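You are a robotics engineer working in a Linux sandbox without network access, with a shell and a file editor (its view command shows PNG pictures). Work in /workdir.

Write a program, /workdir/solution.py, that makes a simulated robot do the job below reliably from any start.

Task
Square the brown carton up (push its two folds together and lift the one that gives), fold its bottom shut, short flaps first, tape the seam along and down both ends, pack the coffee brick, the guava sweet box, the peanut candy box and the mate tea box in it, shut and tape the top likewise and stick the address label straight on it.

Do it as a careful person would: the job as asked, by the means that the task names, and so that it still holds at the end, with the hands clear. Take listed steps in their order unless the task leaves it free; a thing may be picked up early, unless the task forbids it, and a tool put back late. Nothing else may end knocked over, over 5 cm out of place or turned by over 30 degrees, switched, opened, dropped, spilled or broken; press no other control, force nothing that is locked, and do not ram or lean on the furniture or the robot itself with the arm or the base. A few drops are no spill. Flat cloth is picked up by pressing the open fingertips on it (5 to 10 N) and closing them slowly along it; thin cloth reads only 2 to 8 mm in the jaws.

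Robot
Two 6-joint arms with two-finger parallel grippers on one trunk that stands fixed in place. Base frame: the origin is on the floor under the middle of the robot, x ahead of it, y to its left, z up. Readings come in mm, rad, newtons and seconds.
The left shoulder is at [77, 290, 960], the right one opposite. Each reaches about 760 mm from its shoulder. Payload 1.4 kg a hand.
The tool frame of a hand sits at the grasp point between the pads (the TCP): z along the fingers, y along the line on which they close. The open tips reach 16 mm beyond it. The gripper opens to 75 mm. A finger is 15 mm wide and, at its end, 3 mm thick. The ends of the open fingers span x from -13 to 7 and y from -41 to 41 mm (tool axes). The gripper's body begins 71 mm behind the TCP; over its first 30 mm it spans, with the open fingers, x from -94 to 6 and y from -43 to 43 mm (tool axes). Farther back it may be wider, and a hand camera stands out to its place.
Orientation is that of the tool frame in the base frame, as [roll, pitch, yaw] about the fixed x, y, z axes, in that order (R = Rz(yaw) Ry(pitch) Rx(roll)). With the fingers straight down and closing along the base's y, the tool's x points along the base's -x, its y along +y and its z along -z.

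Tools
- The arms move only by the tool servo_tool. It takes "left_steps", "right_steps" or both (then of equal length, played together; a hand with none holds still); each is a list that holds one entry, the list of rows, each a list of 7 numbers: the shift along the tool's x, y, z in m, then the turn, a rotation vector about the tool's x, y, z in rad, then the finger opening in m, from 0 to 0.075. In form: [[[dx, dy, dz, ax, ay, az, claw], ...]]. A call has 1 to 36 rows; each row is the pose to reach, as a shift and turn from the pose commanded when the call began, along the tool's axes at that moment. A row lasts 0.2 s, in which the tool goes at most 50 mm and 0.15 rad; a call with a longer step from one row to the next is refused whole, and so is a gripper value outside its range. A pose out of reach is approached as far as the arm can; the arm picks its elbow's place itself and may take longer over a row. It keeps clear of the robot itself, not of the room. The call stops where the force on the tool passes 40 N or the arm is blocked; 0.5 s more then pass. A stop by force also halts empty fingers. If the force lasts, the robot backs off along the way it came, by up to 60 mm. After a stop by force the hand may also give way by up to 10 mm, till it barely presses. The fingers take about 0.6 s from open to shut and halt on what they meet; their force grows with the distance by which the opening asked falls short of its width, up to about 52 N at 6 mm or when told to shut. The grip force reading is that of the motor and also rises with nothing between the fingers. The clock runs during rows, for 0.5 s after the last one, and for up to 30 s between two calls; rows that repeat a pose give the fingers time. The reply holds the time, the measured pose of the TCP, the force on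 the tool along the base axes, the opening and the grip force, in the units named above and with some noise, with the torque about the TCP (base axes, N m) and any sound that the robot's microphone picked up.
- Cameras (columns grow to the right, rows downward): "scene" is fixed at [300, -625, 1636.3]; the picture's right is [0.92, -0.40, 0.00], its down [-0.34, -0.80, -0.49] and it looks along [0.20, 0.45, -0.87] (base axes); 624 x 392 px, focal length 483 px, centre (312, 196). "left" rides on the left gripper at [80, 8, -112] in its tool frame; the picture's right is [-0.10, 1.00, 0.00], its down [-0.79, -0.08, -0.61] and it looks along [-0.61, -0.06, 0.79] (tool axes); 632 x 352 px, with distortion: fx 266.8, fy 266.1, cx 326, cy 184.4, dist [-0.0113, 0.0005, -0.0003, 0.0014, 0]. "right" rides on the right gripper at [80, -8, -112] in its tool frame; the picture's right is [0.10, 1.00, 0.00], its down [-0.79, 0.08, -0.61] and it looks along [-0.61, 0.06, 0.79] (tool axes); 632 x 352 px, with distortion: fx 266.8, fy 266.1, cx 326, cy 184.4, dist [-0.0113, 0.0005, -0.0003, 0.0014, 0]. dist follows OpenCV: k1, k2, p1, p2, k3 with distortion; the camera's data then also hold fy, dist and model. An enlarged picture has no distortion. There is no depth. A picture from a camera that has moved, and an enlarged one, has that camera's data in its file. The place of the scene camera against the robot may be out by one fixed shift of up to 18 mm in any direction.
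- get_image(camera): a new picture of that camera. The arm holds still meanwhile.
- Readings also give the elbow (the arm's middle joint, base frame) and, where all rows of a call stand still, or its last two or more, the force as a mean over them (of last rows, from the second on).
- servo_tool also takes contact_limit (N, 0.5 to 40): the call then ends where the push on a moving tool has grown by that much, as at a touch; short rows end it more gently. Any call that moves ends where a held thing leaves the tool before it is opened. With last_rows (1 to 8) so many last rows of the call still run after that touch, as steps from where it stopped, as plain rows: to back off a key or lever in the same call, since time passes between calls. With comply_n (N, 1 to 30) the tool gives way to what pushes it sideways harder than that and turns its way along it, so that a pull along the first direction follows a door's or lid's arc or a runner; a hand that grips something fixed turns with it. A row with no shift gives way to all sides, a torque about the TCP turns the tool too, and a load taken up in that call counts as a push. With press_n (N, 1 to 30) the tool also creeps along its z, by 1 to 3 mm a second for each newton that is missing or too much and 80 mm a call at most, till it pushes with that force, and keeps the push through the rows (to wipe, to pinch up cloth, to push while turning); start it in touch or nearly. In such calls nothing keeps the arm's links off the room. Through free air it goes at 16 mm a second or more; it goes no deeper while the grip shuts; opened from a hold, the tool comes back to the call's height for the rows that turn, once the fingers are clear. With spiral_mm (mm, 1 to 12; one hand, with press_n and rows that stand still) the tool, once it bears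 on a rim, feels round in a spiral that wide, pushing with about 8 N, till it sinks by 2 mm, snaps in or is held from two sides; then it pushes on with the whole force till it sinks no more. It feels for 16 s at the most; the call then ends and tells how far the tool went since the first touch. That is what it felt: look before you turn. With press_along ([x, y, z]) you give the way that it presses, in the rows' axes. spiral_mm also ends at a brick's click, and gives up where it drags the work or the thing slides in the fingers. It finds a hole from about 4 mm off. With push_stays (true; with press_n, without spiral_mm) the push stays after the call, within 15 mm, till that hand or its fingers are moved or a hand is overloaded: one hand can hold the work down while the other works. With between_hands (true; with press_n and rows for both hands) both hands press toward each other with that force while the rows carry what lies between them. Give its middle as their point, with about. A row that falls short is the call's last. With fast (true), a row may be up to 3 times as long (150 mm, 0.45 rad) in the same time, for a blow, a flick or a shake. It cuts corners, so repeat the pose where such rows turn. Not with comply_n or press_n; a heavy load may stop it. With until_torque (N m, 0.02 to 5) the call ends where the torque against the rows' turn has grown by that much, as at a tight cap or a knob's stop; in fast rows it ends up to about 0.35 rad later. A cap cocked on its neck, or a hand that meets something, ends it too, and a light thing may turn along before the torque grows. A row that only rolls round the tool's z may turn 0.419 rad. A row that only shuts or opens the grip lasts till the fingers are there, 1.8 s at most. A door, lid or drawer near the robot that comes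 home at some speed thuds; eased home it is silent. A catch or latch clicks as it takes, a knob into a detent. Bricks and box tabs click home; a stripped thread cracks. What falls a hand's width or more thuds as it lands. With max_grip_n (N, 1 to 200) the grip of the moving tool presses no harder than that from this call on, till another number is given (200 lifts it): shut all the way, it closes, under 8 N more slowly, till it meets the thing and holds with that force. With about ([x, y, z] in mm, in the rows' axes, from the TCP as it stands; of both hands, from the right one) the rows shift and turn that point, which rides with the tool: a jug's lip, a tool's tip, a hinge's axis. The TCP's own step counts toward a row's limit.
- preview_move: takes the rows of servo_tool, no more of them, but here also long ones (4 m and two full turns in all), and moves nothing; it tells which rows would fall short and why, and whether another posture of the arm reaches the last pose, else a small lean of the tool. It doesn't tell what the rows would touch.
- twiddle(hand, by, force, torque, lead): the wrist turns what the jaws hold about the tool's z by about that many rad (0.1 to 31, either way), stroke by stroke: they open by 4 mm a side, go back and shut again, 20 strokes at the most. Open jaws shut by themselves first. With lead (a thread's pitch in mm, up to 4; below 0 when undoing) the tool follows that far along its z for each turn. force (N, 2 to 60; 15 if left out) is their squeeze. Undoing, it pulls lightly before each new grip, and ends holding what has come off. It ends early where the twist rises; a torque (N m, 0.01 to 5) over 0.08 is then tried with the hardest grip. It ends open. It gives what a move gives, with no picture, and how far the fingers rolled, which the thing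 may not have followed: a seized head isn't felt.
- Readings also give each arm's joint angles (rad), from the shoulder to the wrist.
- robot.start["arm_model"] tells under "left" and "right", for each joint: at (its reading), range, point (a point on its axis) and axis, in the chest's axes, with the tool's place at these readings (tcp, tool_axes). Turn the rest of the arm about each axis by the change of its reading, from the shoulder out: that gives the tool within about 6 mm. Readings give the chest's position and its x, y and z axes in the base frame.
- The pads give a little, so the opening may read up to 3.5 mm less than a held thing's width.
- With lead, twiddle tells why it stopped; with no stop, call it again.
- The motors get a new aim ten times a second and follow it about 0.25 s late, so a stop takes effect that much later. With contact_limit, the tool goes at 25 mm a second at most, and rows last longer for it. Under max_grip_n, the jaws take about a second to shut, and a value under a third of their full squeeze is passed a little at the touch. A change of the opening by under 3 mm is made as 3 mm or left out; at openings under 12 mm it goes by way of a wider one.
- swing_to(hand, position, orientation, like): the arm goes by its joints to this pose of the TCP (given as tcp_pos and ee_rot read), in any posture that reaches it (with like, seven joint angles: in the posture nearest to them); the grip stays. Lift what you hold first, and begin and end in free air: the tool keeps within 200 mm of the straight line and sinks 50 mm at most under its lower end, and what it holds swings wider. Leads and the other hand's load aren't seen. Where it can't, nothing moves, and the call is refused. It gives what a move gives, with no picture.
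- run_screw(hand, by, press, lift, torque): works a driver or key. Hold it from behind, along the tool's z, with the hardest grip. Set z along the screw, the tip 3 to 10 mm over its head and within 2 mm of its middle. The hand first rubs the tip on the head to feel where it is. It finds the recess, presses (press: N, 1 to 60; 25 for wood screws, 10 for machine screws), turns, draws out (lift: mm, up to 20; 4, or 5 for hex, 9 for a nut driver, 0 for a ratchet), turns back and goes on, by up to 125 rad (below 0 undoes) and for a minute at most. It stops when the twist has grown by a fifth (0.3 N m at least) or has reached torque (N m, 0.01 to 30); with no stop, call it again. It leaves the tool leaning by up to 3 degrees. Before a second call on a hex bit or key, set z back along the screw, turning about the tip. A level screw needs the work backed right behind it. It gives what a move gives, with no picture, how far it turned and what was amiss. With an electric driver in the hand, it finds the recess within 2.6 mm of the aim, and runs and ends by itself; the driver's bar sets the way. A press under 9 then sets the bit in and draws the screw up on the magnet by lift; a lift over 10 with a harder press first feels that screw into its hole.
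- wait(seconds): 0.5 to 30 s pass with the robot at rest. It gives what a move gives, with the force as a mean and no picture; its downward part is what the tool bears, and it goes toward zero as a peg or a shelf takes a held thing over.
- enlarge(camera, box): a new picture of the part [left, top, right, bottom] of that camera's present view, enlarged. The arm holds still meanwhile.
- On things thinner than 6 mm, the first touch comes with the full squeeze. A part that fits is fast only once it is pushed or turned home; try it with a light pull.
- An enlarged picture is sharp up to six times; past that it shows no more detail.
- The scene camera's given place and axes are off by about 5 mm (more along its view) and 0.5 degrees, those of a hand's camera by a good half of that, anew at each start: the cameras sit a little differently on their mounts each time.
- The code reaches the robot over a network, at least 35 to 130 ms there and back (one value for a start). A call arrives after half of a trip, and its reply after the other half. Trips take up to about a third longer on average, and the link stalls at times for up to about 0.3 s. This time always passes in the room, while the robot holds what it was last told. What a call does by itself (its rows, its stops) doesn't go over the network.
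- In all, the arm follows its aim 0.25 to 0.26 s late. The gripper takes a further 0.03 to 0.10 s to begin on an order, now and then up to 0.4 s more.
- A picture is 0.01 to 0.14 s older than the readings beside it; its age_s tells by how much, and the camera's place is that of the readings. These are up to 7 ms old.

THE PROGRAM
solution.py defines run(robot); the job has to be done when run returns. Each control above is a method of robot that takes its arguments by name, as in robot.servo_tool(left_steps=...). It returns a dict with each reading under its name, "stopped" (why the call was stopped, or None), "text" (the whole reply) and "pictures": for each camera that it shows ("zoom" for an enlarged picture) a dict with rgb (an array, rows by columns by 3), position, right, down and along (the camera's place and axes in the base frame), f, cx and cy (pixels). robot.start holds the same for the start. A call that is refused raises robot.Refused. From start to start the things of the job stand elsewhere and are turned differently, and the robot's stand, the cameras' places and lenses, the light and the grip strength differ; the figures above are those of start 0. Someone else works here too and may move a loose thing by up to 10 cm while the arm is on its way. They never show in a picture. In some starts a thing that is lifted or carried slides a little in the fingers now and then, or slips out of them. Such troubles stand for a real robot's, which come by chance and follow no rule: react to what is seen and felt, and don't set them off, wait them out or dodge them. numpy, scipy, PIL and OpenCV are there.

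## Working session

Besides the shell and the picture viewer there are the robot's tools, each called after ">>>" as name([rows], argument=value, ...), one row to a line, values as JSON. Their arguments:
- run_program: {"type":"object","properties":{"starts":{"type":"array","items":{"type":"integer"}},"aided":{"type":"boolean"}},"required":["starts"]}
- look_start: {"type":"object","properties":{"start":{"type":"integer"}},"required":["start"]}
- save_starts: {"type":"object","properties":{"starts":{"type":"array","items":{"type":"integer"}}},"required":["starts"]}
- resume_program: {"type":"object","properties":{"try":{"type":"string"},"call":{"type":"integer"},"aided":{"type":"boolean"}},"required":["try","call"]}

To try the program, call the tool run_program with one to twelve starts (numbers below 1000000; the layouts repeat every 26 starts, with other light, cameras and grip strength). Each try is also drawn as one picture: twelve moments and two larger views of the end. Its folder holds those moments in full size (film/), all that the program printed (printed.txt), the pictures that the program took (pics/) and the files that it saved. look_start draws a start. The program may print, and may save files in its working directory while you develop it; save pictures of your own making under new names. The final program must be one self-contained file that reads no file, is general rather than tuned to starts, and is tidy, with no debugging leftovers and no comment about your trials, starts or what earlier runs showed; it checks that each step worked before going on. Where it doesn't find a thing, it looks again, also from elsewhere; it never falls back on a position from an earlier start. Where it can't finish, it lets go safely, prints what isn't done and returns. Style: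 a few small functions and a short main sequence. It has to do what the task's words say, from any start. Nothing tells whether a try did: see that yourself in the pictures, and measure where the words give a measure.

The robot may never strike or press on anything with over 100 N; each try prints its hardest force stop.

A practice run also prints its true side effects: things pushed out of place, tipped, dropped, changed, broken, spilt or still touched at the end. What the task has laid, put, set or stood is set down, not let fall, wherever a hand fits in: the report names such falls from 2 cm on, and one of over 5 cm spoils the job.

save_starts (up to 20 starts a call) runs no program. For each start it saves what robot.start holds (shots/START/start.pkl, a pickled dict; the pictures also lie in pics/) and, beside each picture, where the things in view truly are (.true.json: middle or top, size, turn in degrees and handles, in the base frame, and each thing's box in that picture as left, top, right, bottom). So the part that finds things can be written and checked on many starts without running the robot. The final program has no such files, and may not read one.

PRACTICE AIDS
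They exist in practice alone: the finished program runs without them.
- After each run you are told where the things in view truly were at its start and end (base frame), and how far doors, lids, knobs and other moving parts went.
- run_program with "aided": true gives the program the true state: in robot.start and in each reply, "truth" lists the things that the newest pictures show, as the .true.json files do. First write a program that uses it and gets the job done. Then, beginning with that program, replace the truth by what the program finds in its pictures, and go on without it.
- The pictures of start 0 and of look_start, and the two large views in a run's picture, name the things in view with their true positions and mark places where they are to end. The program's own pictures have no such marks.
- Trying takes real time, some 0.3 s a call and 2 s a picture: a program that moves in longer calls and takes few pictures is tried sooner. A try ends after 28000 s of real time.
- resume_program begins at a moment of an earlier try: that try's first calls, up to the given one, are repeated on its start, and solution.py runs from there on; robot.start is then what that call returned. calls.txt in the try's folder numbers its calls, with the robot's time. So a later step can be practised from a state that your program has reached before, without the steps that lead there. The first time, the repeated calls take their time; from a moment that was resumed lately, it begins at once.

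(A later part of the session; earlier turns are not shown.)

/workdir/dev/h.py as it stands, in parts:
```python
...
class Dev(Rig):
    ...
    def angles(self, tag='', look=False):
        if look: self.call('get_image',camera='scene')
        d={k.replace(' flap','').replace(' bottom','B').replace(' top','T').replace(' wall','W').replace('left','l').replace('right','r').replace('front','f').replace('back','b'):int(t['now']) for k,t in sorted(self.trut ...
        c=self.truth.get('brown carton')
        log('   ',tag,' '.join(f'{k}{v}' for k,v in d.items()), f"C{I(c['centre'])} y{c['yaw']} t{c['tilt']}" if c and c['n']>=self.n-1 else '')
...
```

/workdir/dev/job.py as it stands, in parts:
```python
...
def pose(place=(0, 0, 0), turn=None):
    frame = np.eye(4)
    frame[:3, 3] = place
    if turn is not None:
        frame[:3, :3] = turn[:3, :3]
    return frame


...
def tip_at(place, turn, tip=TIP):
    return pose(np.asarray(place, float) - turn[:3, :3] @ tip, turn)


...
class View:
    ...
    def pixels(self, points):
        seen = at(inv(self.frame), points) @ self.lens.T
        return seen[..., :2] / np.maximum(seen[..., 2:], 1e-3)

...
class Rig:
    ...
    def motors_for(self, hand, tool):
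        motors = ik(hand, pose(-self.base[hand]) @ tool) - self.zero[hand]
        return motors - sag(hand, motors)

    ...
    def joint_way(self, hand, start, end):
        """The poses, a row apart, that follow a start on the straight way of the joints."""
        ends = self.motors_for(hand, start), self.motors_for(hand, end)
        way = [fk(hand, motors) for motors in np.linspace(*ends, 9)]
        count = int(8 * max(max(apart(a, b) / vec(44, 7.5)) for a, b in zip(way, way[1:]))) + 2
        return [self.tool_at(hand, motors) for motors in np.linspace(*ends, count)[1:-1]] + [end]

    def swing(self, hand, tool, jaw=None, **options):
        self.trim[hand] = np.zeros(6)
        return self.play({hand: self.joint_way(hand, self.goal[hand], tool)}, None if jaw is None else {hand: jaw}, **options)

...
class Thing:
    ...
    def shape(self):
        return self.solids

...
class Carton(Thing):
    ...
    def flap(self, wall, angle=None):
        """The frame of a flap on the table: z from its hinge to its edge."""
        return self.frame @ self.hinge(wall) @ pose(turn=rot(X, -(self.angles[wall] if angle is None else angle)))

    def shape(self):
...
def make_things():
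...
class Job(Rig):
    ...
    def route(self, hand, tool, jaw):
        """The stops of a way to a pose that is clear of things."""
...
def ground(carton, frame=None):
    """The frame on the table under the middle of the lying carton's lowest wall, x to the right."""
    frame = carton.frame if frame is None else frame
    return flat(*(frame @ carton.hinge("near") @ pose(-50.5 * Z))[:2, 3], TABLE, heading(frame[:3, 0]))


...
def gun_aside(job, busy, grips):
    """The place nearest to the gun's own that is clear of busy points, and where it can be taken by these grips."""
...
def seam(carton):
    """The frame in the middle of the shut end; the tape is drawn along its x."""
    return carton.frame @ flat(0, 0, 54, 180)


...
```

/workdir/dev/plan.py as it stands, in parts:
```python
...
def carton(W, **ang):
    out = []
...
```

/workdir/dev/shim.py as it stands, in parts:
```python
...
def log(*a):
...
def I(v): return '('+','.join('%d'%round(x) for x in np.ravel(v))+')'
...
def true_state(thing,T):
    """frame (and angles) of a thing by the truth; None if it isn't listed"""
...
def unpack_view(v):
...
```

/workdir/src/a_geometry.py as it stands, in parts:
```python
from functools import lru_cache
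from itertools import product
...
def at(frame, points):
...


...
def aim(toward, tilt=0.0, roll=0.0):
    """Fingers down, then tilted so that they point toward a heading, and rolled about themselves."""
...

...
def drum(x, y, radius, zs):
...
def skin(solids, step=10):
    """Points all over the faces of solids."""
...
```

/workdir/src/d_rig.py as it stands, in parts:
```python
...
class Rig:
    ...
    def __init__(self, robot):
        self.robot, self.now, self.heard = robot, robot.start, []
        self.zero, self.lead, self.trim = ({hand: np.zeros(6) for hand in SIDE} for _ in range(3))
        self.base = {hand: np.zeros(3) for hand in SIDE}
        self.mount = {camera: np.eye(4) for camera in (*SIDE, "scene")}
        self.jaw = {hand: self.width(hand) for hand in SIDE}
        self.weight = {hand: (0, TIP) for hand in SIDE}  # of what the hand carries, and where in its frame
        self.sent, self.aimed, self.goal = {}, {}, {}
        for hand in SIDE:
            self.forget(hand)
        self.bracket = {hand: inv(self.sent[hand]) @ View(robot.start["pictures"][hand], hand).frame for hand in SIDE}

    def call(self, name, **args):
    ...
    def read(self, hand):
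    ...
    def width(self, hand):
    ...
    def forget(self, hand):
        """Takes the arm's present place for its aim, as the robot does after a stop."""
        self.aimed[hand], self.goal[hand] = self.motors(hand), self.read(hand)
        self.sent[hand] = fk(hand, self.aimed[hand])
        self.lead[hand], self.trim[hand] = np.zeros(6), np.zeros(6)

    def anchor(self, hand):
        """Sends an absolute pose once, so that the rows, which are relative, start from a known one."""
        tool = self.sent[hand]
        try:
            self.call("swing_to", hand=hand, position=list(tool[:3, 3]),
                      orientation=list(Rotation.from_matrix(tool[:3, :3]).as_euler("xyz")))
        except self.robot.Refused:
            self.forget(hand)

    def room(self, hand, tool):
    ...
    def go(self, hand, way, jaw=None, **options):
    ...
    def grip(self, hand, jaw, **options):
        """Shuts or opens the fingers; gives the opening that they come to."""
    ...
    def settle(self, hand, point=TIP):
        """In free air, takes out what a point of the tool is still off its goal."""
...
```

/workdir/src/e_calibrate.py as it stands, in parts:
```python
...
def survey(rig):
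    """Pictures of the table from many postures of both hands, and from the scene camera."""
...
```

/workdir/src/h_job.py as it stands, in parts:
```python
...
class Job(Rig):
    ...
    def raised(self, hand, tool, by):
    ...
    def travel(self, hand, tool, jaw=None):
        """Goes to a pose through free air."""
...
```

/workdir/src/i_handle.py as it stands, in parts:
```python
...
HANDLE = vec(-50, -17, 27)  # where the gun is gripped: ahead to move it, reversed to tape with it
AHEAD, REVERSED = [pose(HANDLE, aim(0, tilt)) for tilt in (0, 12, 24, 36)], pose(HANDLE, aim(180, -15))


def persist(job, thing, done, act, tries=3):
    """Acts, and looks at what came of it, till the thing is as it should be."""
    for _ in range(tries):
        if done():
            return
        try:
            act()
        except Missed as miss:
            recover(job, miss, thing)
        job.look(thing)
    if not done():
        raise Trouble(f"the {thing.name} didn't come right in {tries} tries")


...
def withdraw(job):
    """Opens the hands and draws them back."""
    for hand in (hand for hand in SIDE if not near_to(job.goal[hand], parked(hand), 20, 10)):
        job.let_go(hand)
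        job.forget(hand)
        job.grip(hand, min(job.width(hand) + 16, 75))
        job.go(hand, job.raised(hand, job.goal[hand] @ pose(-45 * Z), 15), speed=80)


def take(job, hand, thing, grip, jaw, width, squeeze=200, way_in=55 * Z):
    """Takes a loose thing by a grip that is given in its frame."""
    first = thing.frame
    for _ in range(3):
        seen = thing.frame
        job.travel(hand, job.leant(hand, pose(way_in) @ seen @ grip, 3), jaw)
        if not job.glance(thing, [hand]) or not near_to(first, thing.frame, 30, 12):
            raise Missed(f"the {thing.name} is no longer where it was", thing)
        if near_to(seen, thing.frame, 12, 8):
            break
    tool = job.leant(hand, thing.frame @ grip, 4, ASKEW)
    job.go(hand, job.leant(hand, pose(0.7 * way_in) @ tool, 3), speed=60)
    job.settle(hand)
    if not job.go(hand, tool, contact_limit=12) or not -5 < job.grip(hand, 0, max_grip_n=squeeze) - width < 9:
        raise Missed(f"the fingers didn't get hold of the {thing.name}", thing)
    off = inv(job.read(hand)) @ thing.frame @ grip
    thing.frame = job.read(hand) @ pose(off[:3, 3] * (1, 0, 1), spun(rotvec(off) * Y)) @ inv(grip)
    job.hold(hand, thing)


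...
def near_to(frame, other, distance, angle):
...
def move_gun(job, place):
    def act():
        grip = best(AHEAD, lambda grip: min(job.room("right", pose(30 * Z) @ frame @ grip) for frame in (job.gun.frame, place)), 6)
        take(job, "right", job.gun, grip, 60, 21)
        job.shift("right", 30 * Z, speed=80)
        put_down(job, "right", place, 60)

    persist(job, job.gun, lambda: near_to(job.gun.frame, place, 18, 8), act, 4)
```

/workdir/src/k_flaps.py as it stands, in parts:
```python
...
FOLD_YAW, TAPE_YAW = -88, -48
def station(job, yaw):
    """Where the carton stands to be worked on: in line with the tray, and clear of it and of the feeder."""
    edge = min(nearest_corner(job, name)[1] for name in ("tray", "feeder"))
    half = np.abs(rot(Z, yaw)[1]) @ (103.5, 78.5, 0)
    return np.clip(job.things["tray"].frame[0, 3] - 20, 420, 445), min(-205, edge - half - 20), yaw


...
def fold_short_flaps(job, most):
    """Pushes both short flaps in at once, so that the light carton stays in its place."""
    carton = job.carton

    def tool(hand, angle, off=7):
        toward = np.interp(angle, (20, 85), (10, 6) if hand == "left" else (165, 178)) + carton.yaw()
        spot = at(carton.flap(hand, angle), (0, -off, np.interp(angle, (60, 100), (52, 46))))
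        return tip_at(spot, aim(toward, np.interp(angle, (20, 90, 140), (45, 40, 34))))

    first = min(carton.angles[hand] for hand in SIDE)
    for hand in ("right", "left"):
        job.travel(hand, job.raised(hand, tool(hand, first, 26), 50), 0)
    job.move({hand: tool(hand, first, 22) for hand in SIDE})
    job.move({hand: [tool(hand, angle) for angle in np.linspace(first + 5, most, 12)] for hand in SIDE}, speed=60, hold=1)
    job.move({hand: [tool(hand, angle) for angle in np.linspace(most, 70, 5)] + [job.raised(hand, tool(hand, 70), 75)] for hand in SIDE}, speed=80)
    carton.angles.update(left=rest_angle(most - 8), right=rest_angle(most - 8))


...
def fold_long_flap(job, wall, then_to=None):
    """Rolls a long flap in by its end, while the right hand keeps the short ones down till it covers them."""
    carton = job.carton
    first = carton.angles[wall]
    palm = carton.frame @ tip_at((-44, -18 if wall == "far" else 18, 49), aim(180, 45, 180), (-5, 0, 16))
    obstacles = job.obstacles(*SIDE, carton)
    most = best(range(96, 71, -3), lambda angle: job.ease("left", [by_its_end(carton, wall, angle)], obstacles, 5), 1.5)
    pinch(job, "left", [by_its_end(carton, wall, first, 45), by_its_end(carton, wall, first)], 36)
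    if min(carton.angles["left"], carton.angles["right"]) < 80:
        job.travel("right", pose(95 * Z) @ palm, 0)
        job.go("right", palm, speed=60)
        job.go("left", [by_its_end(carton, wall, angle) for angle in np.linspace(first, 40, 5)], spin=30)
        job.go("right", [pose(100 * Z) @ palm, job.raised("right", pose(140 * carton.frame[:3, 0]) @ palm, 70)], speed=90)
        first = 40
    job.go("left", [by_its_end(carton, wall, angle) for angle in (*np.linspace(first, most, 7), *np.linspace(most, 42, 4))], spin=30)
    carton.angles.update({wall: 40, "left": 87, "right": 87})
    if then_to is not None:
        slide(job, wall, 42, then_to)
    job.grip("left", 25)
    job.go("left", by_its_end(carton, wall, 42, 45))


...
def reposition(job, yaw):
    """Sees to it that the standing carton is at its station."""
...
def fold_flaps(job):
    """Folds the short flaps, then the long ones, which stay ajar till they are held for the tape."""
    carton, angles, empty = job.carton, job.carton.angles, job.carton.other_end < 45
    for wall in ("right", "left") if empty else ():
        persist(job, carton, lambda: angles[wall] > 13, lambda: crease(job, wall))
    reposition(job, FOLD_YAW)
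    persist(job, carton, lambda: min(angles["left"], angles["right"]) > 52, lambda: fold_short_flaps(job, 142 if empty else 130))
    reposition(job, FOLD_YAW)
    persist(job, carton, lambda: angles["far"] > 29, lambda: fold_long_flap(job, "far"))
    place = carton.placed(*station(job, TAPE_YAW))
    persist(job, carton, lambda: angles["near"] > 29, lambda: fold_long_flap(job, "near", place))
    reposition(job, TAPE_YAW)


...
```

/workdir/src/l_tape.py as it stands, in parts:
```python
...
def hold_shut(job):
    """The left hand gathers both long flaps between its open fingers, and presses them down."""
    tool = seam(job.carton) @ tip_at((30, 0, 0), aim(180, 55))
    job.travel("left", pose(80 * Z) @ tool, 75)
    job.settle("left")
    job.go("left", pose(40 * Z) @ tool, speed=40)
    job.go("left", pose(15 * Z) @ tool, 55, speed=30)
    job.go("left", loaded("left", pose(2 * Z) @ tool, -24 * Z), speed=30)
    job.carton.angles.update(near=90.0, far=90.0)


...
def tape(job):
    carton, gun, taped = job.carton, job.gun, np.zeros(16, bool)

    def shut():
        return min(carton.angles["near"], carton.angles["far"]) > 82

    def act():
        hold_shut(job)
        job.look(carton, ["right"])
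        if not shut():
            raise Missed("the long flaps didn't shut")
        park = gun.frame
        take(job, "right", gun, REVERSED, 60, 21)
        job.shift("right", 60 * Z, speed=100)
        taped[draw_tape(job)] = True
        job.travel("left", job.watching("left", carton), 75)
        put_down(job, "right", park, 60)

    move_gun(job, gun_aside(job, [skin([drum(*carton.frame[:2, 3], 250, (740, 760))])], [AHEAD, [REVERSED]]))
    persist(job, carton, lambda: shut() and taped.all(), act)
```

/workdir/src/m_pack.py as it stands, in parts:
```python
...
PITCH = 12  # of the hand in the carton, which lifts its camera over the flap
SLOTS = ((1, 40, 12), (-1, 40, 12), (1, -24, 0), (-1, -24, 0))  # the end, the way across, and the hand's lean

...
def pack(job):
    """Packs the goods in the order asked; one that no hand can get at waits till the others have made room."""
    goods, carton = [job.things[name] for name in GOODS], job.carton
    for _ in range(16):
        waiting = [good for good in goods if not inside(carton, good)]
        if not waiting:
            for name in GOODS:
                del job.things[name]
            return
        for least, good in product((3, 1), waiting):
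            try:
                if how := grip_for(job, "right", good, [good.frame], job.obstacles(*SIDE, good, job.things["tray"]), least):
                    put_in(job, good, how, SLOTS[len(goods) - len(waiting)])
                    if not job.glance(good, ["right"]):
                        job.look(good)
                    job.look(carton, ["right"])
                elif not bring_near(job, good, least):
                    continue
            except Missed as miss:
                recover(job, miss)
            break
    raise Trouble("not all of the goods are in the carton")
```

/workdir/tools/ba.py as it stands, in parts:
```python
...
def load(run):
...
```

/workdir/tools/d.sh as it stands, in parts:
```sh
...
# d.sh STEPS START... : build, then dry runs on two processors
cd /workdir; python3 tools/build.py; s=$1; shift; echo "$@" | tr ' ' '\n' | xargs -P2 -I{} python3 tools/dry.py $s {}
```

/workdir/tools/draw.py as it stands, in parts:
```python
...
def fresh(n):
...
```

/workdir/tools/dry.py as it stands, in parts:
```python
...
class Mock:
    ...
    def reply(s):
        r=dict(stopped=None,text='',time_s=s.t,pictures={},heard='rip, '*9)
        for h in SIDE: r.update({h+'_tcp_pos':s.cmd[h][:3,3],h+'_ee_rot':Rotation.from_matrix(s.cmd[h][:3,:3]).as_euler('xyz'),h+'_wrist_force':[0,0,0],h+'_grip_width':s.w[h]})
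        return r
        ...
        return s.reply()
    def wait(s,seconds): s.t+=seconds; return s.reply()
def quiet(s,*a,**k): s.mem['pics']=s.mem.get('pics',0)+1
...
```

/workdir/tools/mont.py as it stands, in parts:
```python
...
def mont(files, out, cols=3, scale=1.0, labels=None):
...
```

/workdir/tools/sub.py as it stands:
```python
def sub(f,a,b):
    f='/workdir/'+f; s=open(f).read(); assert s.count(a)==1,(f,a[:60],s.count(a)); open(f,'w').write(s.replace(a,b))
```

View /workdir/runs/086_start3/film.png

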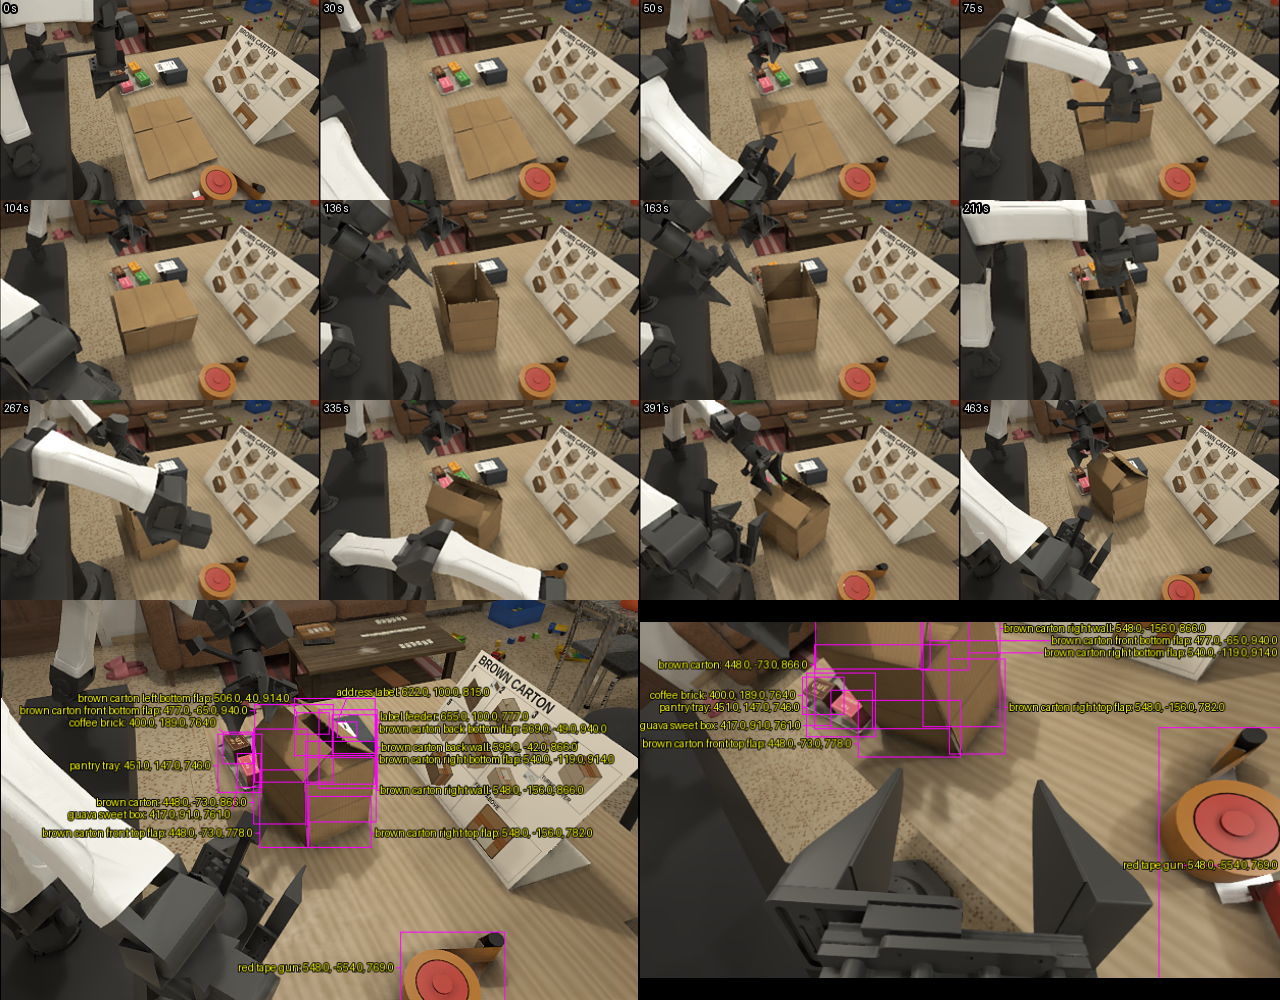

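```bash
cd /workdir; grep -E '^(18[3-7]|20[5-6]|22[1-9]|23[0-5]) ' runs/086_start3/trace.txt | cut -c1-150; echo; grep -E '^(44[89]|45[0-7])' runs/086_start6/trace.txt | cut -c1-150; echo; grep -h -B1 'CK [26]' runs/08[56]*/log.txt | grep -o 'carton (.*|' | tr '\n' ' '; echo; grep -h -B1 'CK [4]' runs/08[56]*/log.txt | grep -o 'carton (.*' | sed 's/ t0.*|//' | tr '\n' ' '; echo; for s in 6 10 18 16; do echo == $s; grep -E '^  #|^!!' runs/086_start$s/log.txt | grep -v take:829 | cut -c1-140 | head -12; grep -c 'tape>take' runs/086_start$s/log.txt; done
```

```text
186 t383 <genexpr>:721 |l (404,-137,983) e(-14,33,-87) F(-1,2,0) w75 
187 t385 hold_shut:1233 |l (404,-136,1019) e(0,0,-4) F(3,-3,0) w75 
205 t413 <genexpr>:721 |l (405,-123,966) e(-35,67,-104) F(-1,1,1) w75 
206 t414 hold_shut:1233 |l (406,-122,1001) e(0,1,-5) F(3,-3,1) w75 
221 t435 take:828 |r (524,-583,794) e(2,-2,4) F(-1,1,-1) w60 
222 t438 take:829 |r (521,-581,753) e(0,0,2) F(-4,2,1) w60 
223 t440 take:829 |r (523,-582,754) e(1,0,2) F(-3,1,2) w22 
224 t441 tape:1317 |r (529,-574,825) e(7,8,13) F(1,0,0) w0 
225 t443 withdraw:812 |l (450,-193,927) e(2,-2,2) F(-3,3,6) w71 
226 t444 withdraw:813 |l (425,-154,949) e(-4,4,-15) F(2,-3,1) w71 
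227 t445 withdraw:812 |r (531,-576,827) e(2,-2,3) F(-2,3,0) w16 
228 t447 withdraw:813 |r (516,-580,883) e(-2,3,1) F(3,-3,0) w16 
229 t452 park:729 |l (193,496,961) e(-7,6,31) F(1,1,1) w75 
230 t455 recover:804 |r (434,-625,999) e(0,1,-1) F(0,-3,0) w75 
233 t460 tape:1317 |l (404,-78,985) e(-3,5,-11) F(-2,0,0) w75 
234 t462 tape:1317 |r (381,-360,984) e(1,0,-1) F(0,-1,0) w75 

448 t917 <genexpr>:721 |r (416,-642,883) e(-1,1,0) F(-3,3,-1) w75 
449 t919 take:821 |r (416,-641,814) e(0,2,1) F(-2,2,0) w60 
452 t920 take:827 |r (415,-644,788) e(-3,1,-2) F(4,-4,0) w60 
453 t921 take:828 |r (420,-647,790) e(3,-2,0) F(0,1,-2) w60 
454 t922 take:828 |r (419,-646,790) e(2,-2,0) F(1,-1,-1) w60 
455 t924 take:829 |r (410,-649,761) e(-7,-5,10) F(0,1,1) w60 
456 t926 withdraw:812 |r (410,-649,761) e(0,0,0) F(2,0,0) w75 
457 t927 withdraw:813 |r (412,-647,821) e(0,0,0) F(2,-2,0) w75 

carton (432,-240,866) y-47 t0 n40 r88 f32 l88 c87 | carton (417,-246,792) y-50 t0 n34 r85 f32 l85 c90 | carton (422,-213,866) y-48 t0 n41 r88 f40 l88 c88 | carton (425,-209,866) y-48 t0 n40 r88 f31 l88 c88 | carton (415,-211,792) y-50 t0 n36 r86 f36 l86 c90 | carton (424,-208,866) y-48 t0 n41 r87 f33 l87 c89 | carton (420,-215,866) y-49 t0 n40 r88 f32 l88 c88 | carton (411,-219,792) y-51 t0 n38 r86 f32 l85 c90 | carton (431,-212,866) y-49 t0 n40 r88 f31 l88 c87 | carton (423,-212,866) y-48 t0 n40 r86 f40 l86 c90 | carton (419,-210,792) y-49 t0 n35 r85 f37 l86 c90 | 
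carton (421,-211,792) y-88 was (420,-216,794) carton (419,-202,792) y-89 was (420,-205,794) carton (388,-192,792) y-88 was (420,-205,794) carton (418,-208,792) y-89 was (420,-205,794) carton (418,-203,792) y-88 was (420,-205,794) 
== 6
  # 292 pack>put_in:1390 the right forearm leant on something, up to 5 N
  # 293 pack>put_in:1394 the right forearm leant on something, up to 6 N
  # 294 pack>put_in:1395 the right forearm leant on something, up to 6 N
  # 334 fold_flaps>fold_long_flap:1125 the right forearm leant on something, up to 7 N
2
== 10
2
== 18
  # 264 fold_flaps>fold_long_flap:1125 the right forearm leant on something, up to 5 N
2
== 16
  # 249 fold_flaps>fold_long_flap:1125 the right forearm leant on something, up to 21 N
  # 341 tip_over><genexpr>:721 left hand out of reach, approached as far as the arm can: row 18 (row 18: the arm would meet the robot's body
  # 444 pack>put_in:1390 the right forearm leant on something, up to 7 N
  # 445 pack>put_in:1394 the right forearm leant on something, up to 9 N
  # 446 pack>put_in:1395 the right forearm leant on something, up to 8 N
1
```

```bash
cd /workdir; grep -E '^ *(186|205)\b' runs/086_start3/calls.txt | cut -c1-300; cat > /tmp/t4.py <<'E'
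import sys; sys.path.insert(0,'/workdir/tools')
from draw import *
g=fresh(3); ck=pickle.load(open('/workdir/runs/086_start3/ck_2.pkl','rb'))
for k in ('zero','base','mount','clutter'): setattr(g,k,ck[k])
L=pickle.load(open('/workdir/runs/086_start3/look016.pkl','rb')); g.carton.frame=L['true'][0]; g.carton.angles.update(L['true'][1])
for h in SIDE: g.swing(h,L['hands'][h][0])
tool=pose(80*Z)@seam(g.carton)@tip_at((30,0,0),aim(180,55)); a=g.goal['left']
print(np.degrees(g.zero['left']),np.degrees(g.motors_for('left',a)))
for s in g.route('left',tool,75):
    W=g.joint_way('left',a,s); a=s; print(len(W),I(at(s,TIP)),np.degrees(g.motors_for('left',s)))
E
python3 /tmp/t4.py;  grep -E '^(24[7-9]|25[01]|34[0-3]|44[3-6]) ' runs/086_start16/trace.txt | cut -c1-130; grep -A1 -B2 -E '# (249|341)' runs/086_start16/log.txt | grep -v '#' | cut -c1-150; sed -n '/CK 3/,/CK 4/p' runs/086_start16/log.txt | grep L | cut -c1-150
```

```text
186 383.3 s servo_tool
205 413.1 s servo_tool
[-0.3  0.1 -0.1 -3.6  0.1 -0.5] [27.2 37.  62.6 73.6 50.9 82.7]
19 (418,-169,1070) [51.2 35.8 50.2 41.8 87.4 -1.3]
2 (418,-169,1000) [51.2 32.8 71.2 23.9 87.4 -1.3]
247 t442 fold_long_flap:1123 |r (404,-158,1013) e(2,-1,-1) F(0,0,0) w0 
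248 t445 fold_long_flap:1124 |r (400,-156,919) e(-2,0,0) F(0,0,6) w0 
249 t447 fold_long_flap:1125 |l (467,-132,960) e(5,2,3) F(2,-2,0) w3 
250 t450 fold_long_flap:1126 |r (408,-297,990) e(-2,0,1) F(-2,1,-1) w0 
251 t456 fold_long_flap:1128 |l (463,-135,960) e(2,-1,4) F(1,-1,0) w3 
341 t645 <genexpr>:721 |l (292,-118,879) e(36,-40,-31) F(1,-2,-2) w75 
342 t646 tip_over:1203 |l (293,-121,926) e(1,-3,7) F(0,0,0) w75 
343 t648 tip_over:1203 |l (310,-123,875) e(3,1,6) F(0,0,1) w54 
443 t856 put_in:1388 |r (372,-223,817) e(-1,0,0) F(0,0,0) w46 
444 t858 put_in:1390 |r (381,-219,773) e(8,4,1) F(-1,0,1) w46 
445 t859 put_in:1394 |r (383,-217,771) e(10,6,0) F(-1,0,3) w54 
446 t862 put_in:1395 |r (384,-202,966) e(0,-1,-1) F(0,0,-1) w55 
[231 t=408] L19 shut_bottom>fold_flaps:1168 carton (414,-184,866) y-93 t0 n-2 r68 f-1 l66 c87 | was (413,-189,866)
[242 t=426] L20 fold_flaps>reposition:1155 carton (423,-203,866) y-87 t0 n-1 r68 f-1 l66 c87 | was (420,-205,866)
[259 t=474] L21 shut_bottom>fold_flaps:1170 carton (429,-204,866) y-85 t0 n-2 r87 f38 l84 c89 | was (423,-203,866)
--
[340 t=640] L25 tape carton (427,-199,866) y-46 t0 n90 r90 f90 l90 c89 | was (417,-200,866)
CK 3 call 340
[356 t=673] L26 turn_over carton (407,-198,818) y-88 t90 n1 r0 f-0 l-0 c91 | was (420,-205,818)
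[356 t=673] L26 turn_over carton (407,-198,818) y-88 t90 n1 r0 f-0 l-0 c91 | was (420,-205,818)
[371 t=708] L27 turn_over>set_upright:1159 carton (388,-192,792) y-88 t0 n1 r0 f-1 l-0 c91 | was (420,-205,794)
```

```bash
cd /workdir; python3 - <<'E'
import sys; sys.path.insert(0,'tools')
from sub import sub
sub('src/d_rig.py','''        """Sends an absolute pose once, so that the rows, which are relative, start from a known one."""
        tool = self.sent[hand]
        try:
            self.call("swing_to", hand=hand, position=list(tool[:3, 3]),
                      orientation=list(Rotation.from_matrix(tool[:3, :3]).as_euler("xyz")))
        except self.robot.Refused:
            self.forget(hand)
''','''        """Sends the last pose as an absolute one, so that the rows, which are relative, start from a known one."""
        tool = self.sent[hand]
        with suppress(self.robot.Refused):
            if self.call("swing_to", hand=hand, position=list(tool[:3, 3]), like=list(self.now[hand + "_joint angles"]),
                         orientation=list(Rotation.from_matrix(tool[:3, :3]).as_euler("xyz")))["stopped"]:
                self.forget(hand)
            else:
                self.adrift.discard(hand)
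''')
sub('src/d_rig.py','self.sent, self.aimed, self.goal = {}, {}, {}','self.sent, self.aimed, self.goal, self.adrift = {}, {}, {}, set()')
sub('src/d_rig.py','''        self.lead[hand], self.trim[hand] = np.zeros(6), np.zeros(6)
''','''        self.lead[hand], self.trim[hand] = np.zeros(6), np.zeros(6)
        self.adrift.add(hand)
''')
sub('src/a_geometry.py','from functools import','from contextlib import suppress\nfrom functools import')
sub('src/h_job.py','''        for _ in range(3):
            *stops, _ = self.route''','''        for _ in range(3):
            if hand in self.adrift:
                self.anchor(hand)
            *stops, _ = self.route''')
sub('src/i_handle.py','''        job.forget(hand)
        job.grip(hand, min(job.width(hand) + 16, 75))
        job.go(hand, job.raised(hand, job.goal[hand] @ pose(-45 * Z), 15), speed=80)''','''        job.go(hand, job.read(hand), min(job.width(hand) + 16, 75), hold=3)
        job.go(hand, job.raised(hand, job.goal[hand] @ pose(-35 * Z), 45), speed=80)''')
sub('src/i_handle.py','for tilt in (0, 12, 24, 36)]','for tilt in (16, 26, 36)]')
sub('src/i_handle.py','done, act, tries=3):','done, act, tries=4):')
sub('src/i_handle.py','near_to(job.gun.frame, place, 18, 8), act, 4)','near_to(job.gun.frame, place, 18, 8), act, 5)')
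sub('src/k_flaps.py','min(-205, edge - half - 20)','min(-216, edge - half - 20)')
sub('src/k_flaps.py','np.linspace(first, 40, 5)], spin=30)','np.linspace(first, 31, 4)], spin=30)')
sub('src/k_flaps.py','        first = 40\n','        first = 31\n')
sub('src/l_tape.py','''    tool = seam(job.carton) @ tip_at((30, 0, 0), aim(180, 55))
    job.travel("left", pose(80 * Z) @ tool, 75)
    job.settle("left")
    job.go("left", pose(40 * Z) @ tool, speed=40)
''','''    carton = job.carton
    tool = seam(carton) @ tip_at((30, 0, 0), aim(180, 55))
    between = np.mean([at(carton.flap(wall), (0, -BOARD, FLAP)) for wall in ("near", "far")], 0) - carton.frame[:3, 3]
    job.travel("left", pose((*between[:2], 80)) @ tool, 75)
    job.settle("left")
    job.go("left", pose((*between[:2], 40)) @ tool, speed=40)
''')
sub('src/l_tape.py','    job.carton.angles.update(near=90.0, far=90.0)','    carton.angles.update(near=90.0, far=90.0)')
sub('src/l_tape.py','''    def act():
        hold_shut(job)''','''    def act():
        if max(carton.angles["near"], carton.angles["far"]) < 70:
            reposition(job, TAPE_YAW)
        move_gun(job, gun_aside(job, [skin([drum(*carton.frame[:2, 3], 250, (740, 760))])], [AHEAD, [REVERSED]]))
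        hold_shut(job)''')
sub('src/l_tape.py','''    move_gun(job, gun_aside(job, [skin([drum(*carton.frame[:2, 3], 250, (740, 760))])], [AHEAD, [REVERSED]]))
    persist(job, carton, lambda: shut() and taped.all(), act)''','''    persist(job, carton, lambda: shut() and taped.all(), act, 7)''')
sub('src/m_pack.py','(1, -24, 0), (-1, -24, 0))','(1, -24, -4), (-1, -24, -4))')
sub('src/m_pack.py','''        for least, good in product((3, 1), waiting):''','''        reposition(job, FOLD_YAW)
        for least, good in product((3, 1, 0), waiting):''')
sub('tools/dry.py',"    def wait(s,seconds)","    def swing_to(s,**a): return s.reply()\n    def wait(s,seconds)")
sub('tools/dry.py',"h+'_wrist_force':[0,0,0],","h+'_wrist_force':[0,0,0],h+'_joint angles':[0]*7,")
E
grep -n "anchor" src/*.py; python3 -c "
import pickle; d=pickle.load(open('/workdir/shots/0/start.pkl','rb')); print([k for k in d])"; tools/d.sh 0-9 16 22
```

```text
src/d_rig.py:52:    def anchor(self, hand):
src/e_calibrate.py:22:        rig.anchor(hand)
src/h_job.py:89:                self.anchor(hand)
['stopped', 'text', 'time_s', 'left_tcp_pos', 'left_ee_rot', 'left_wrist_force', 'left_moment', 'left_grip_width', 'left_grip_force', 'left_joint angles', 'left_elbow', 'right_tcp_pos', 'right_ee_rot', 'right_wrist_force', 'right_moment', 'right_grip_width', 'right_grip_force', 'right_joint angles', 'right_elbow', 'chest position', 'chest axes', 'pictures', 'arm_model']
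== 16 parkT:734 L carton 1 | fold_flapsT:fold_flaps R carton 4 | fold_long_flap:1132 L 2 j4 | stick_label:1456 L feeder 3 | dab:1449 hands 2 | pics 103 | real 62 s, sim 898 s, 390 calls
== 22 fold_flapsT:fold_flaps R carton 4 | fold_long_flap:1132 L 2 j4 | stick_label:1456 L feeder 3 | dab:1449 hands 2 | pics 103 | real 63 s, sim 904 s, 393 calls
```

```bash
cd /workdir; cat tools/see.py; grep -o '] L[0-9]* [a-z_>]*' runs/086_start10/log.txt | cut -c3- | sed 's/ .*>/ /' | tr '\n' ','; python3 tools/see.py runs/086_start10 3 0.7 4 9 12 17
```

```text
"""see.py RUNDIR COLS SCALE look[:view,view]... -> view/m.png"""
import sys; sys.path.insert(0,'/workdir/dev'); sys.path.insert(0,'/workdir/tools')
from shim import *
from mont import mont
def load(d,k):
    L=pickle.load(open(f'{d}/look{int(k):03d}.pkl','rb')); L['views']=[unpack_view(v) for v in L['views']]; return L
if __name__=='__main__':
    ims=[];lab=[]
    for a in sys.argv[4:]:
        k,_,w=a.partition(':'); V=load(sys.argv[1],k)['views']
        for i in (map(int,w.split(',')) if w else range(len(V))):
            im=V[i].rgb; f=min(632/im.shape[1],400/im.shape[0]); ims.append(cv2.resize(im,None,fx=f,fy=f,interpolation=cv2.INTER_AREA)); lab.append(f'L{k} {V[i].camera}')
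    mont(ims,'/workdir/view/m.png',int(sys.argv[2]),float(sys.argv[3]),lab)
L1 take,L2 move_gun,L3 drag,L4 square_up,L5 square_up,L6 set_upright,L7 fold_flaps,L8 fold_flaps,L9 reposition,L10 fold_flaps,L11 fold_flaps,L12 fold_flaps,L13 take,L14 move_gun,L15 tape,L16 take,L17 tape,L18 turn_over,L19 set_upright,L20 take,L21 pack,L22 pack,L23 take,L24 pack,L25 pack,L26 take,L27 bring_near,L28 take,L29 pack,L30 pack,L31 take,L32 pack,L33 pack,L34 fold_flaps,L35 fold_flaps,L36 fold_flaps,L37 tape,L38 take,L39 tape,L40 take,L41 label_carton,L42 take,L43 move_gun,
```

View /workdir/view/m.png

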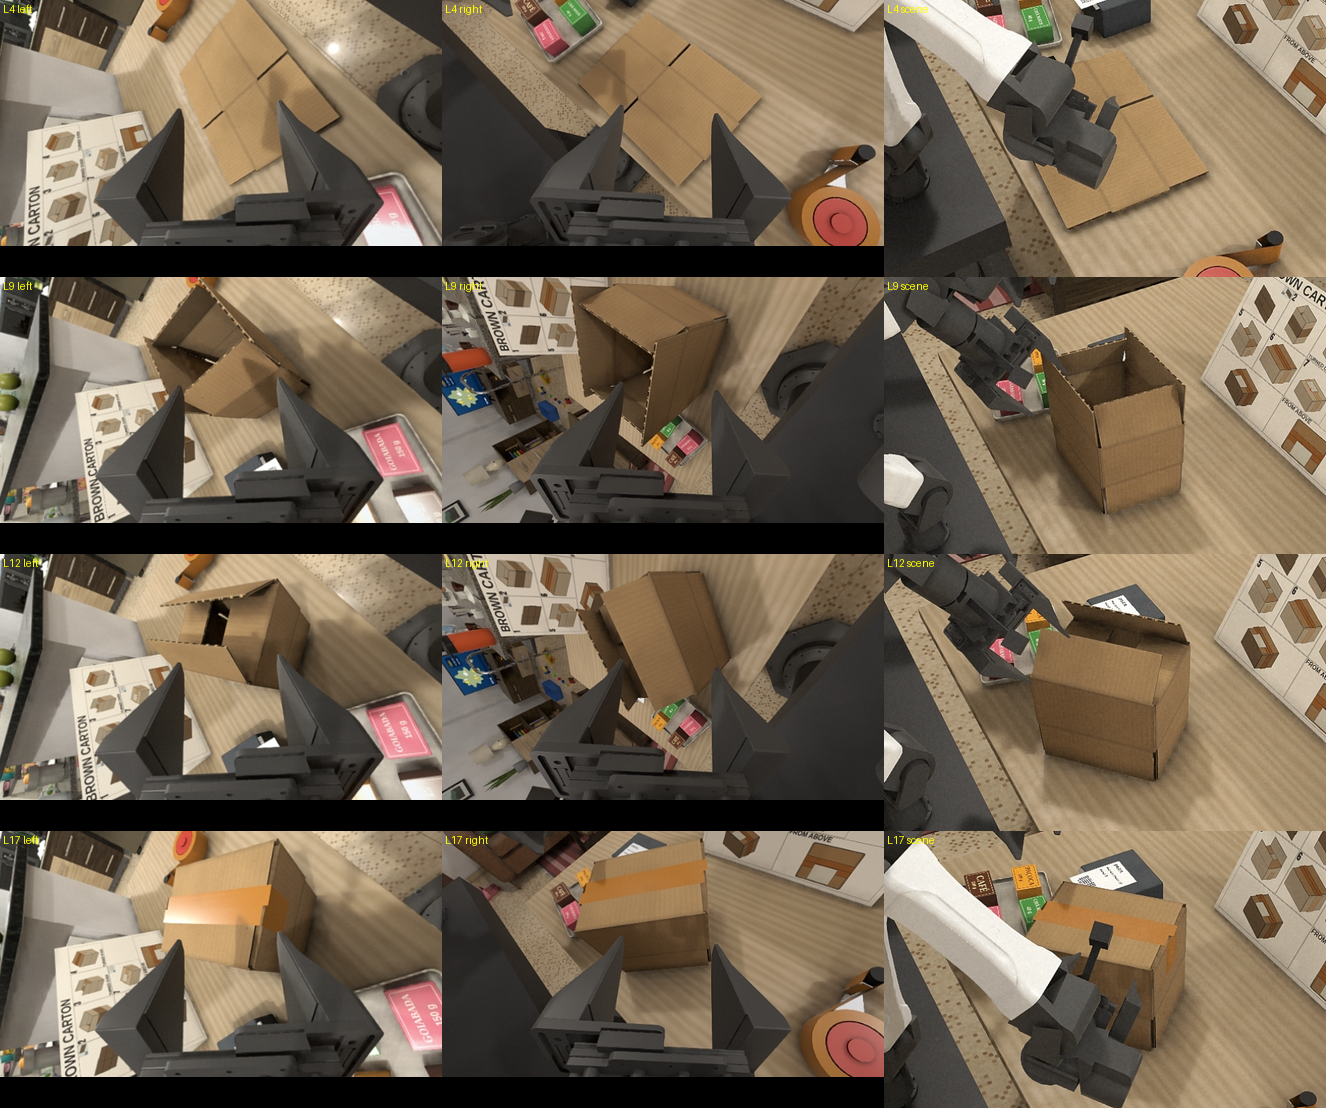

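```bash
cd /workdir; grep -B2 -A1 'no longer' runs/086_start18/log.txt | cut -c1-130; sed -n 1,40p src/e_calibrate.py; cat > /tmp/c1.py <<'E'
import sys,glob; sys.path.insert(0,'/workdir/tools')
from see import *
def samp(v,P):
    u=np.round(v.pixels(P)).astype(int); h,w=v.free.shape; ok=(u>=0).all(1)&(u[:,0]<w)&(u[:,1]<h); u=u[ok]; u=u[v.free[u[:,1],u[:,0]]>0]
    return cv2.blur(v.rgb,(3,3))[u[:,1],u[:,0]].astype(float)
def ch(c): l=np.log(c+6); return np.c_[l[:,1],l[:,0]-l[:,1],l[:,1]-l[:,2]]*100
def grid(a,b,z,x=0,y=0): return np.array([(x+i,y+j,z) for i in np.linspace(-a,a,9) for j in np.linspace(-b,b,9)])
A={}
for f in sorted(glob.glob('/workdir/runs/0[78]*/survey.pkl')):
    S=pickle.load(open(f,'rb')); V=[unpack_view(v) for v in S['views']]; T=make_things()
    for t in T.values(): t.frame=true_state(t,S['truth'])[0]
    g=T['tape gun'].frame; P={'table':at(ground(T['carton']),grid(170,10,0,75,150)),'carton':at(ground(T['carton']),grid(160,110,10,75)),'hub':at(g,grid(22,22,55,33,8)),'roll':at(g,grid(4,10,54,79,8)),'handle':at(g,grid(40,6,42,-90,-17)),'roller':at(g,grid(5,5,54,141,-50)),'label':at(T['label'].frame,grid(40,28,0)),'feeder':at(T['feeder'].frame,grid(12,50,75,40)),'tray':at(T['tray'].frame,grid(80,5,4))}
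    P.update({k[:4]:at(T[k].frame,grid(30,18,GOODS[k][2])) for k in GOODS})
    for cam in ('scene','left','right'):
        C={k:ch(np.vstack([samp(v,p) for v in V if v.camera==cam])) for k,p in P.items()}
        if len(C['table'])<20: continue
        ref=np.median(C['table'],0); A.setdefault('ref',[]).append(ref)
        for k,c in C.items():
            if len(c)>30: A.setdefault(k,[]).append(np.median(c,0)-ref)
print(len(V),[(v.camera[0],v.rgb.shape[1]) for v in V][:6])
for k,a in A.items(): print(k,len(a),*[I(np.percentile(a,p,axis=0)) for p in (0,10,50,90,100)])
E
python3 /tmp/c1.py
```

```text
[99 t=186] L4 square_up carton (468,-300,746) y4 t90 n0 r0 f0 l0 c2 | was (460,-308,746)
[102 t=194] L5 square_up>drag:918 NOT SEEN | was (468,-300,746)
PRINT Once more, as the carton is no longer where it was.
[111 t=207] L6 square_up carton (468,-300,746) y4 t90 n0 r0 f0 l0 c2 | was (468,-300,746)
# ---------------------------------------------------------------- calibration

# Where the left hand takes its pictures (x, y, z, heading, tilt, roll); the right one mirrors it.
SURVEY = [(310, 380, 930, -10, 0, 0), (310, 380, 900, -25, 60, 0), (470, 380, 900, -25, 60, 45),
          (310, 380, 1110, 0, 40, 90), (390, 180, 900, 25, 60, 45), (390, 80, 900, -25, 60, 45),
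          (310, 80, 1110, 0, 40, 90), (350, 60, 960, 0, 5, 0), (310, -20, 1110, 0, 40, -45),
          (470, -120, 1110, -25, 60, -90), (390, -20, 1040, -25, 20, -90), (310, 280, 970, -75, 60, -90),
          (390, 380, 970, -75, 20, -90), (310, 280, 900, -75, 60, 0)]
# The usual errors of an arm's joint zeros, of its camera's place and turn, and of its TCP in the middle of its range.
ARM_SPREAD = vec(0.5, 0.6, 0.5, 3.5, 1.5, 5, 3, 3, 4, 0.3, 0.3, 0.3, 2.5, 3.5, 1.5)
SCENE_SPREAD = vec(8, 8, 10, 0.6, 0.6, 0.6)
VIEW_SPREAD = vec(0.6, 0.6, 0.6, 0.15, 0.15, 0.15)


def parked(hand):
    return tip_at((200, 490 * SIDE[hand], 930), aim(50 * SIDE[hand]))


def survey(rig):
    """Pictures of the table from many postures of both hands, and from the scene camera."""
    for hand in SIDE:
        rig.anchor(hand)
        rig.swing(hand, parked(hand))
    views = [rig.photo("scene")]
    height, width = views[0].free.shape
    views += [rig.photo("scene", [x, y, x + width // 2, y + height // 2])
              for x in (0, width // 2) for y in (0, height // 2)]
    for hand, s in SIDE.items():
        for x, y, z, toward, tilt, roll in SURVEY:
            rig.swing(hand, pose((x, s * y, z), aim(s * toward, tilt, s * roll)), hold=3)
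            views.append(rig.photo(hand))
        rig.swing(hand, parked(hand))
    return views


def features(view):
    sift = cv2.SIFT_create(1500, contrastThreshold=0.02, enable_precise_upscale=True)
    spots, looks = sift.detectAndCompute(cv2.cvtColor(view.rgb, cv2.COLOR_RGB2GRAY), view.free)
    if looks is None:
        return np.zeros((0, 3)), np.zeros((0, 128), np.float32)
33 [('s', 624), ('s', 624), ('s', 624), ('s', 624), ('s', 624), ('l', 632)]
ref 26 (477,10,19) (487,11,22) (499,13,25) (514,16,29) (527,21,32)
table 26 (0,0,0) (0,0,0) (0,0,0) (0,0,0) (0,0,0)
carton 26 (-18,7,11) (-13,7,11) (-8,8,13) (-4,9,14) (-2,9,15)
hub 26 (-93,9,-21) (-77,27,-18) (-56,49,-12) (-21,73,3) (21,82,5)
roll 26 (-93,5,-5) (-49,8,-1) (-16,17,15) (11,26,43) (26,28,48)
handle 24 (-88,32,-18) (-84,42,-16) (-62,57,-12) (-43,69,-8) (-26,74,-5)
label 26 (28,-15,-29) (36,-15,-27) (46,-13,-21) (58,-11,-19) (62,-11,-18)
feeder 26 (-56,-17,-25) (-50,-15,-24) (-42,-13,-21) (-32,-10,-17) (-27,-10,-16)
tray 25 (-33,-8,-21) (-6,-8,-14) (2,-7,-12) (9,-2,-5) (12,17,24)
coff 25 (-62,6,-8) (-48,6,-5) (-29,10,-1) (-16,17,8) (-14,25,13)
guav 24 (-20,18,-32) (-13,29,-30) (-3,33,-28) (2,43,-26) (6,47,-24)
pean 25 (-1,6,31) (3,14,34) (12,18,47) (16,23,67) (20,25,77)
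mate 25 (-1,-64,8) (8,-56,12) (13,-45,21) (20,-37,31) (22,-36,39)
roller 24 (-118,-13,-21) (-105,-11,-20) (-90,-8,-15) (-54,2,0) (-19,14,8)
```

```bash
cd /workdir; cat > /tmp/c2.py <<'E'
import sys,glob; sys.path.insert(0,'/workdir/tools')
from see import *
ims=[]
for d,k,i in (('086_start10',4,0),('086_start3',11,0),('086_start16',1,0),('086_start6',20,0)):
    v=load('runs/'+d,k)['views'][i]
    l=100*np.log(v.rgb.astype(np.float32)+12)
    t=np.dstack([cv2.GaussianBlur(l.mean(2),(0,0),0.8),2*cv2.GaussianBlur(l[...,0]-l[...,2],(0,0),1.3),2*cv2.GaussianBlur(l[...,0]-l[...,1],(0,0),1.3)])
    gx,gy=(cv2.Sobel(t,-1,*o) for o in ((1,0),(0,1)))
    e=[cv2.Canny(gx.astype(np.int16),gy.astype(np.int16),a,b,L2gradient=True)*v.free for a,b in ((12,20),(20,36),(40,70))]
    c=np.clip((l[...,0]-l[...,2]-10)*3.2,0,255).astype(np.uint8)
    ims+=[v.rgb,np.dstack([c]*3),np.dstack(e)]
mont(ims,'/workdir/view/m.png',3,0.8,['']*len(ims))
E
python3 /tmp/c2.py
```

```text
(no output)
```

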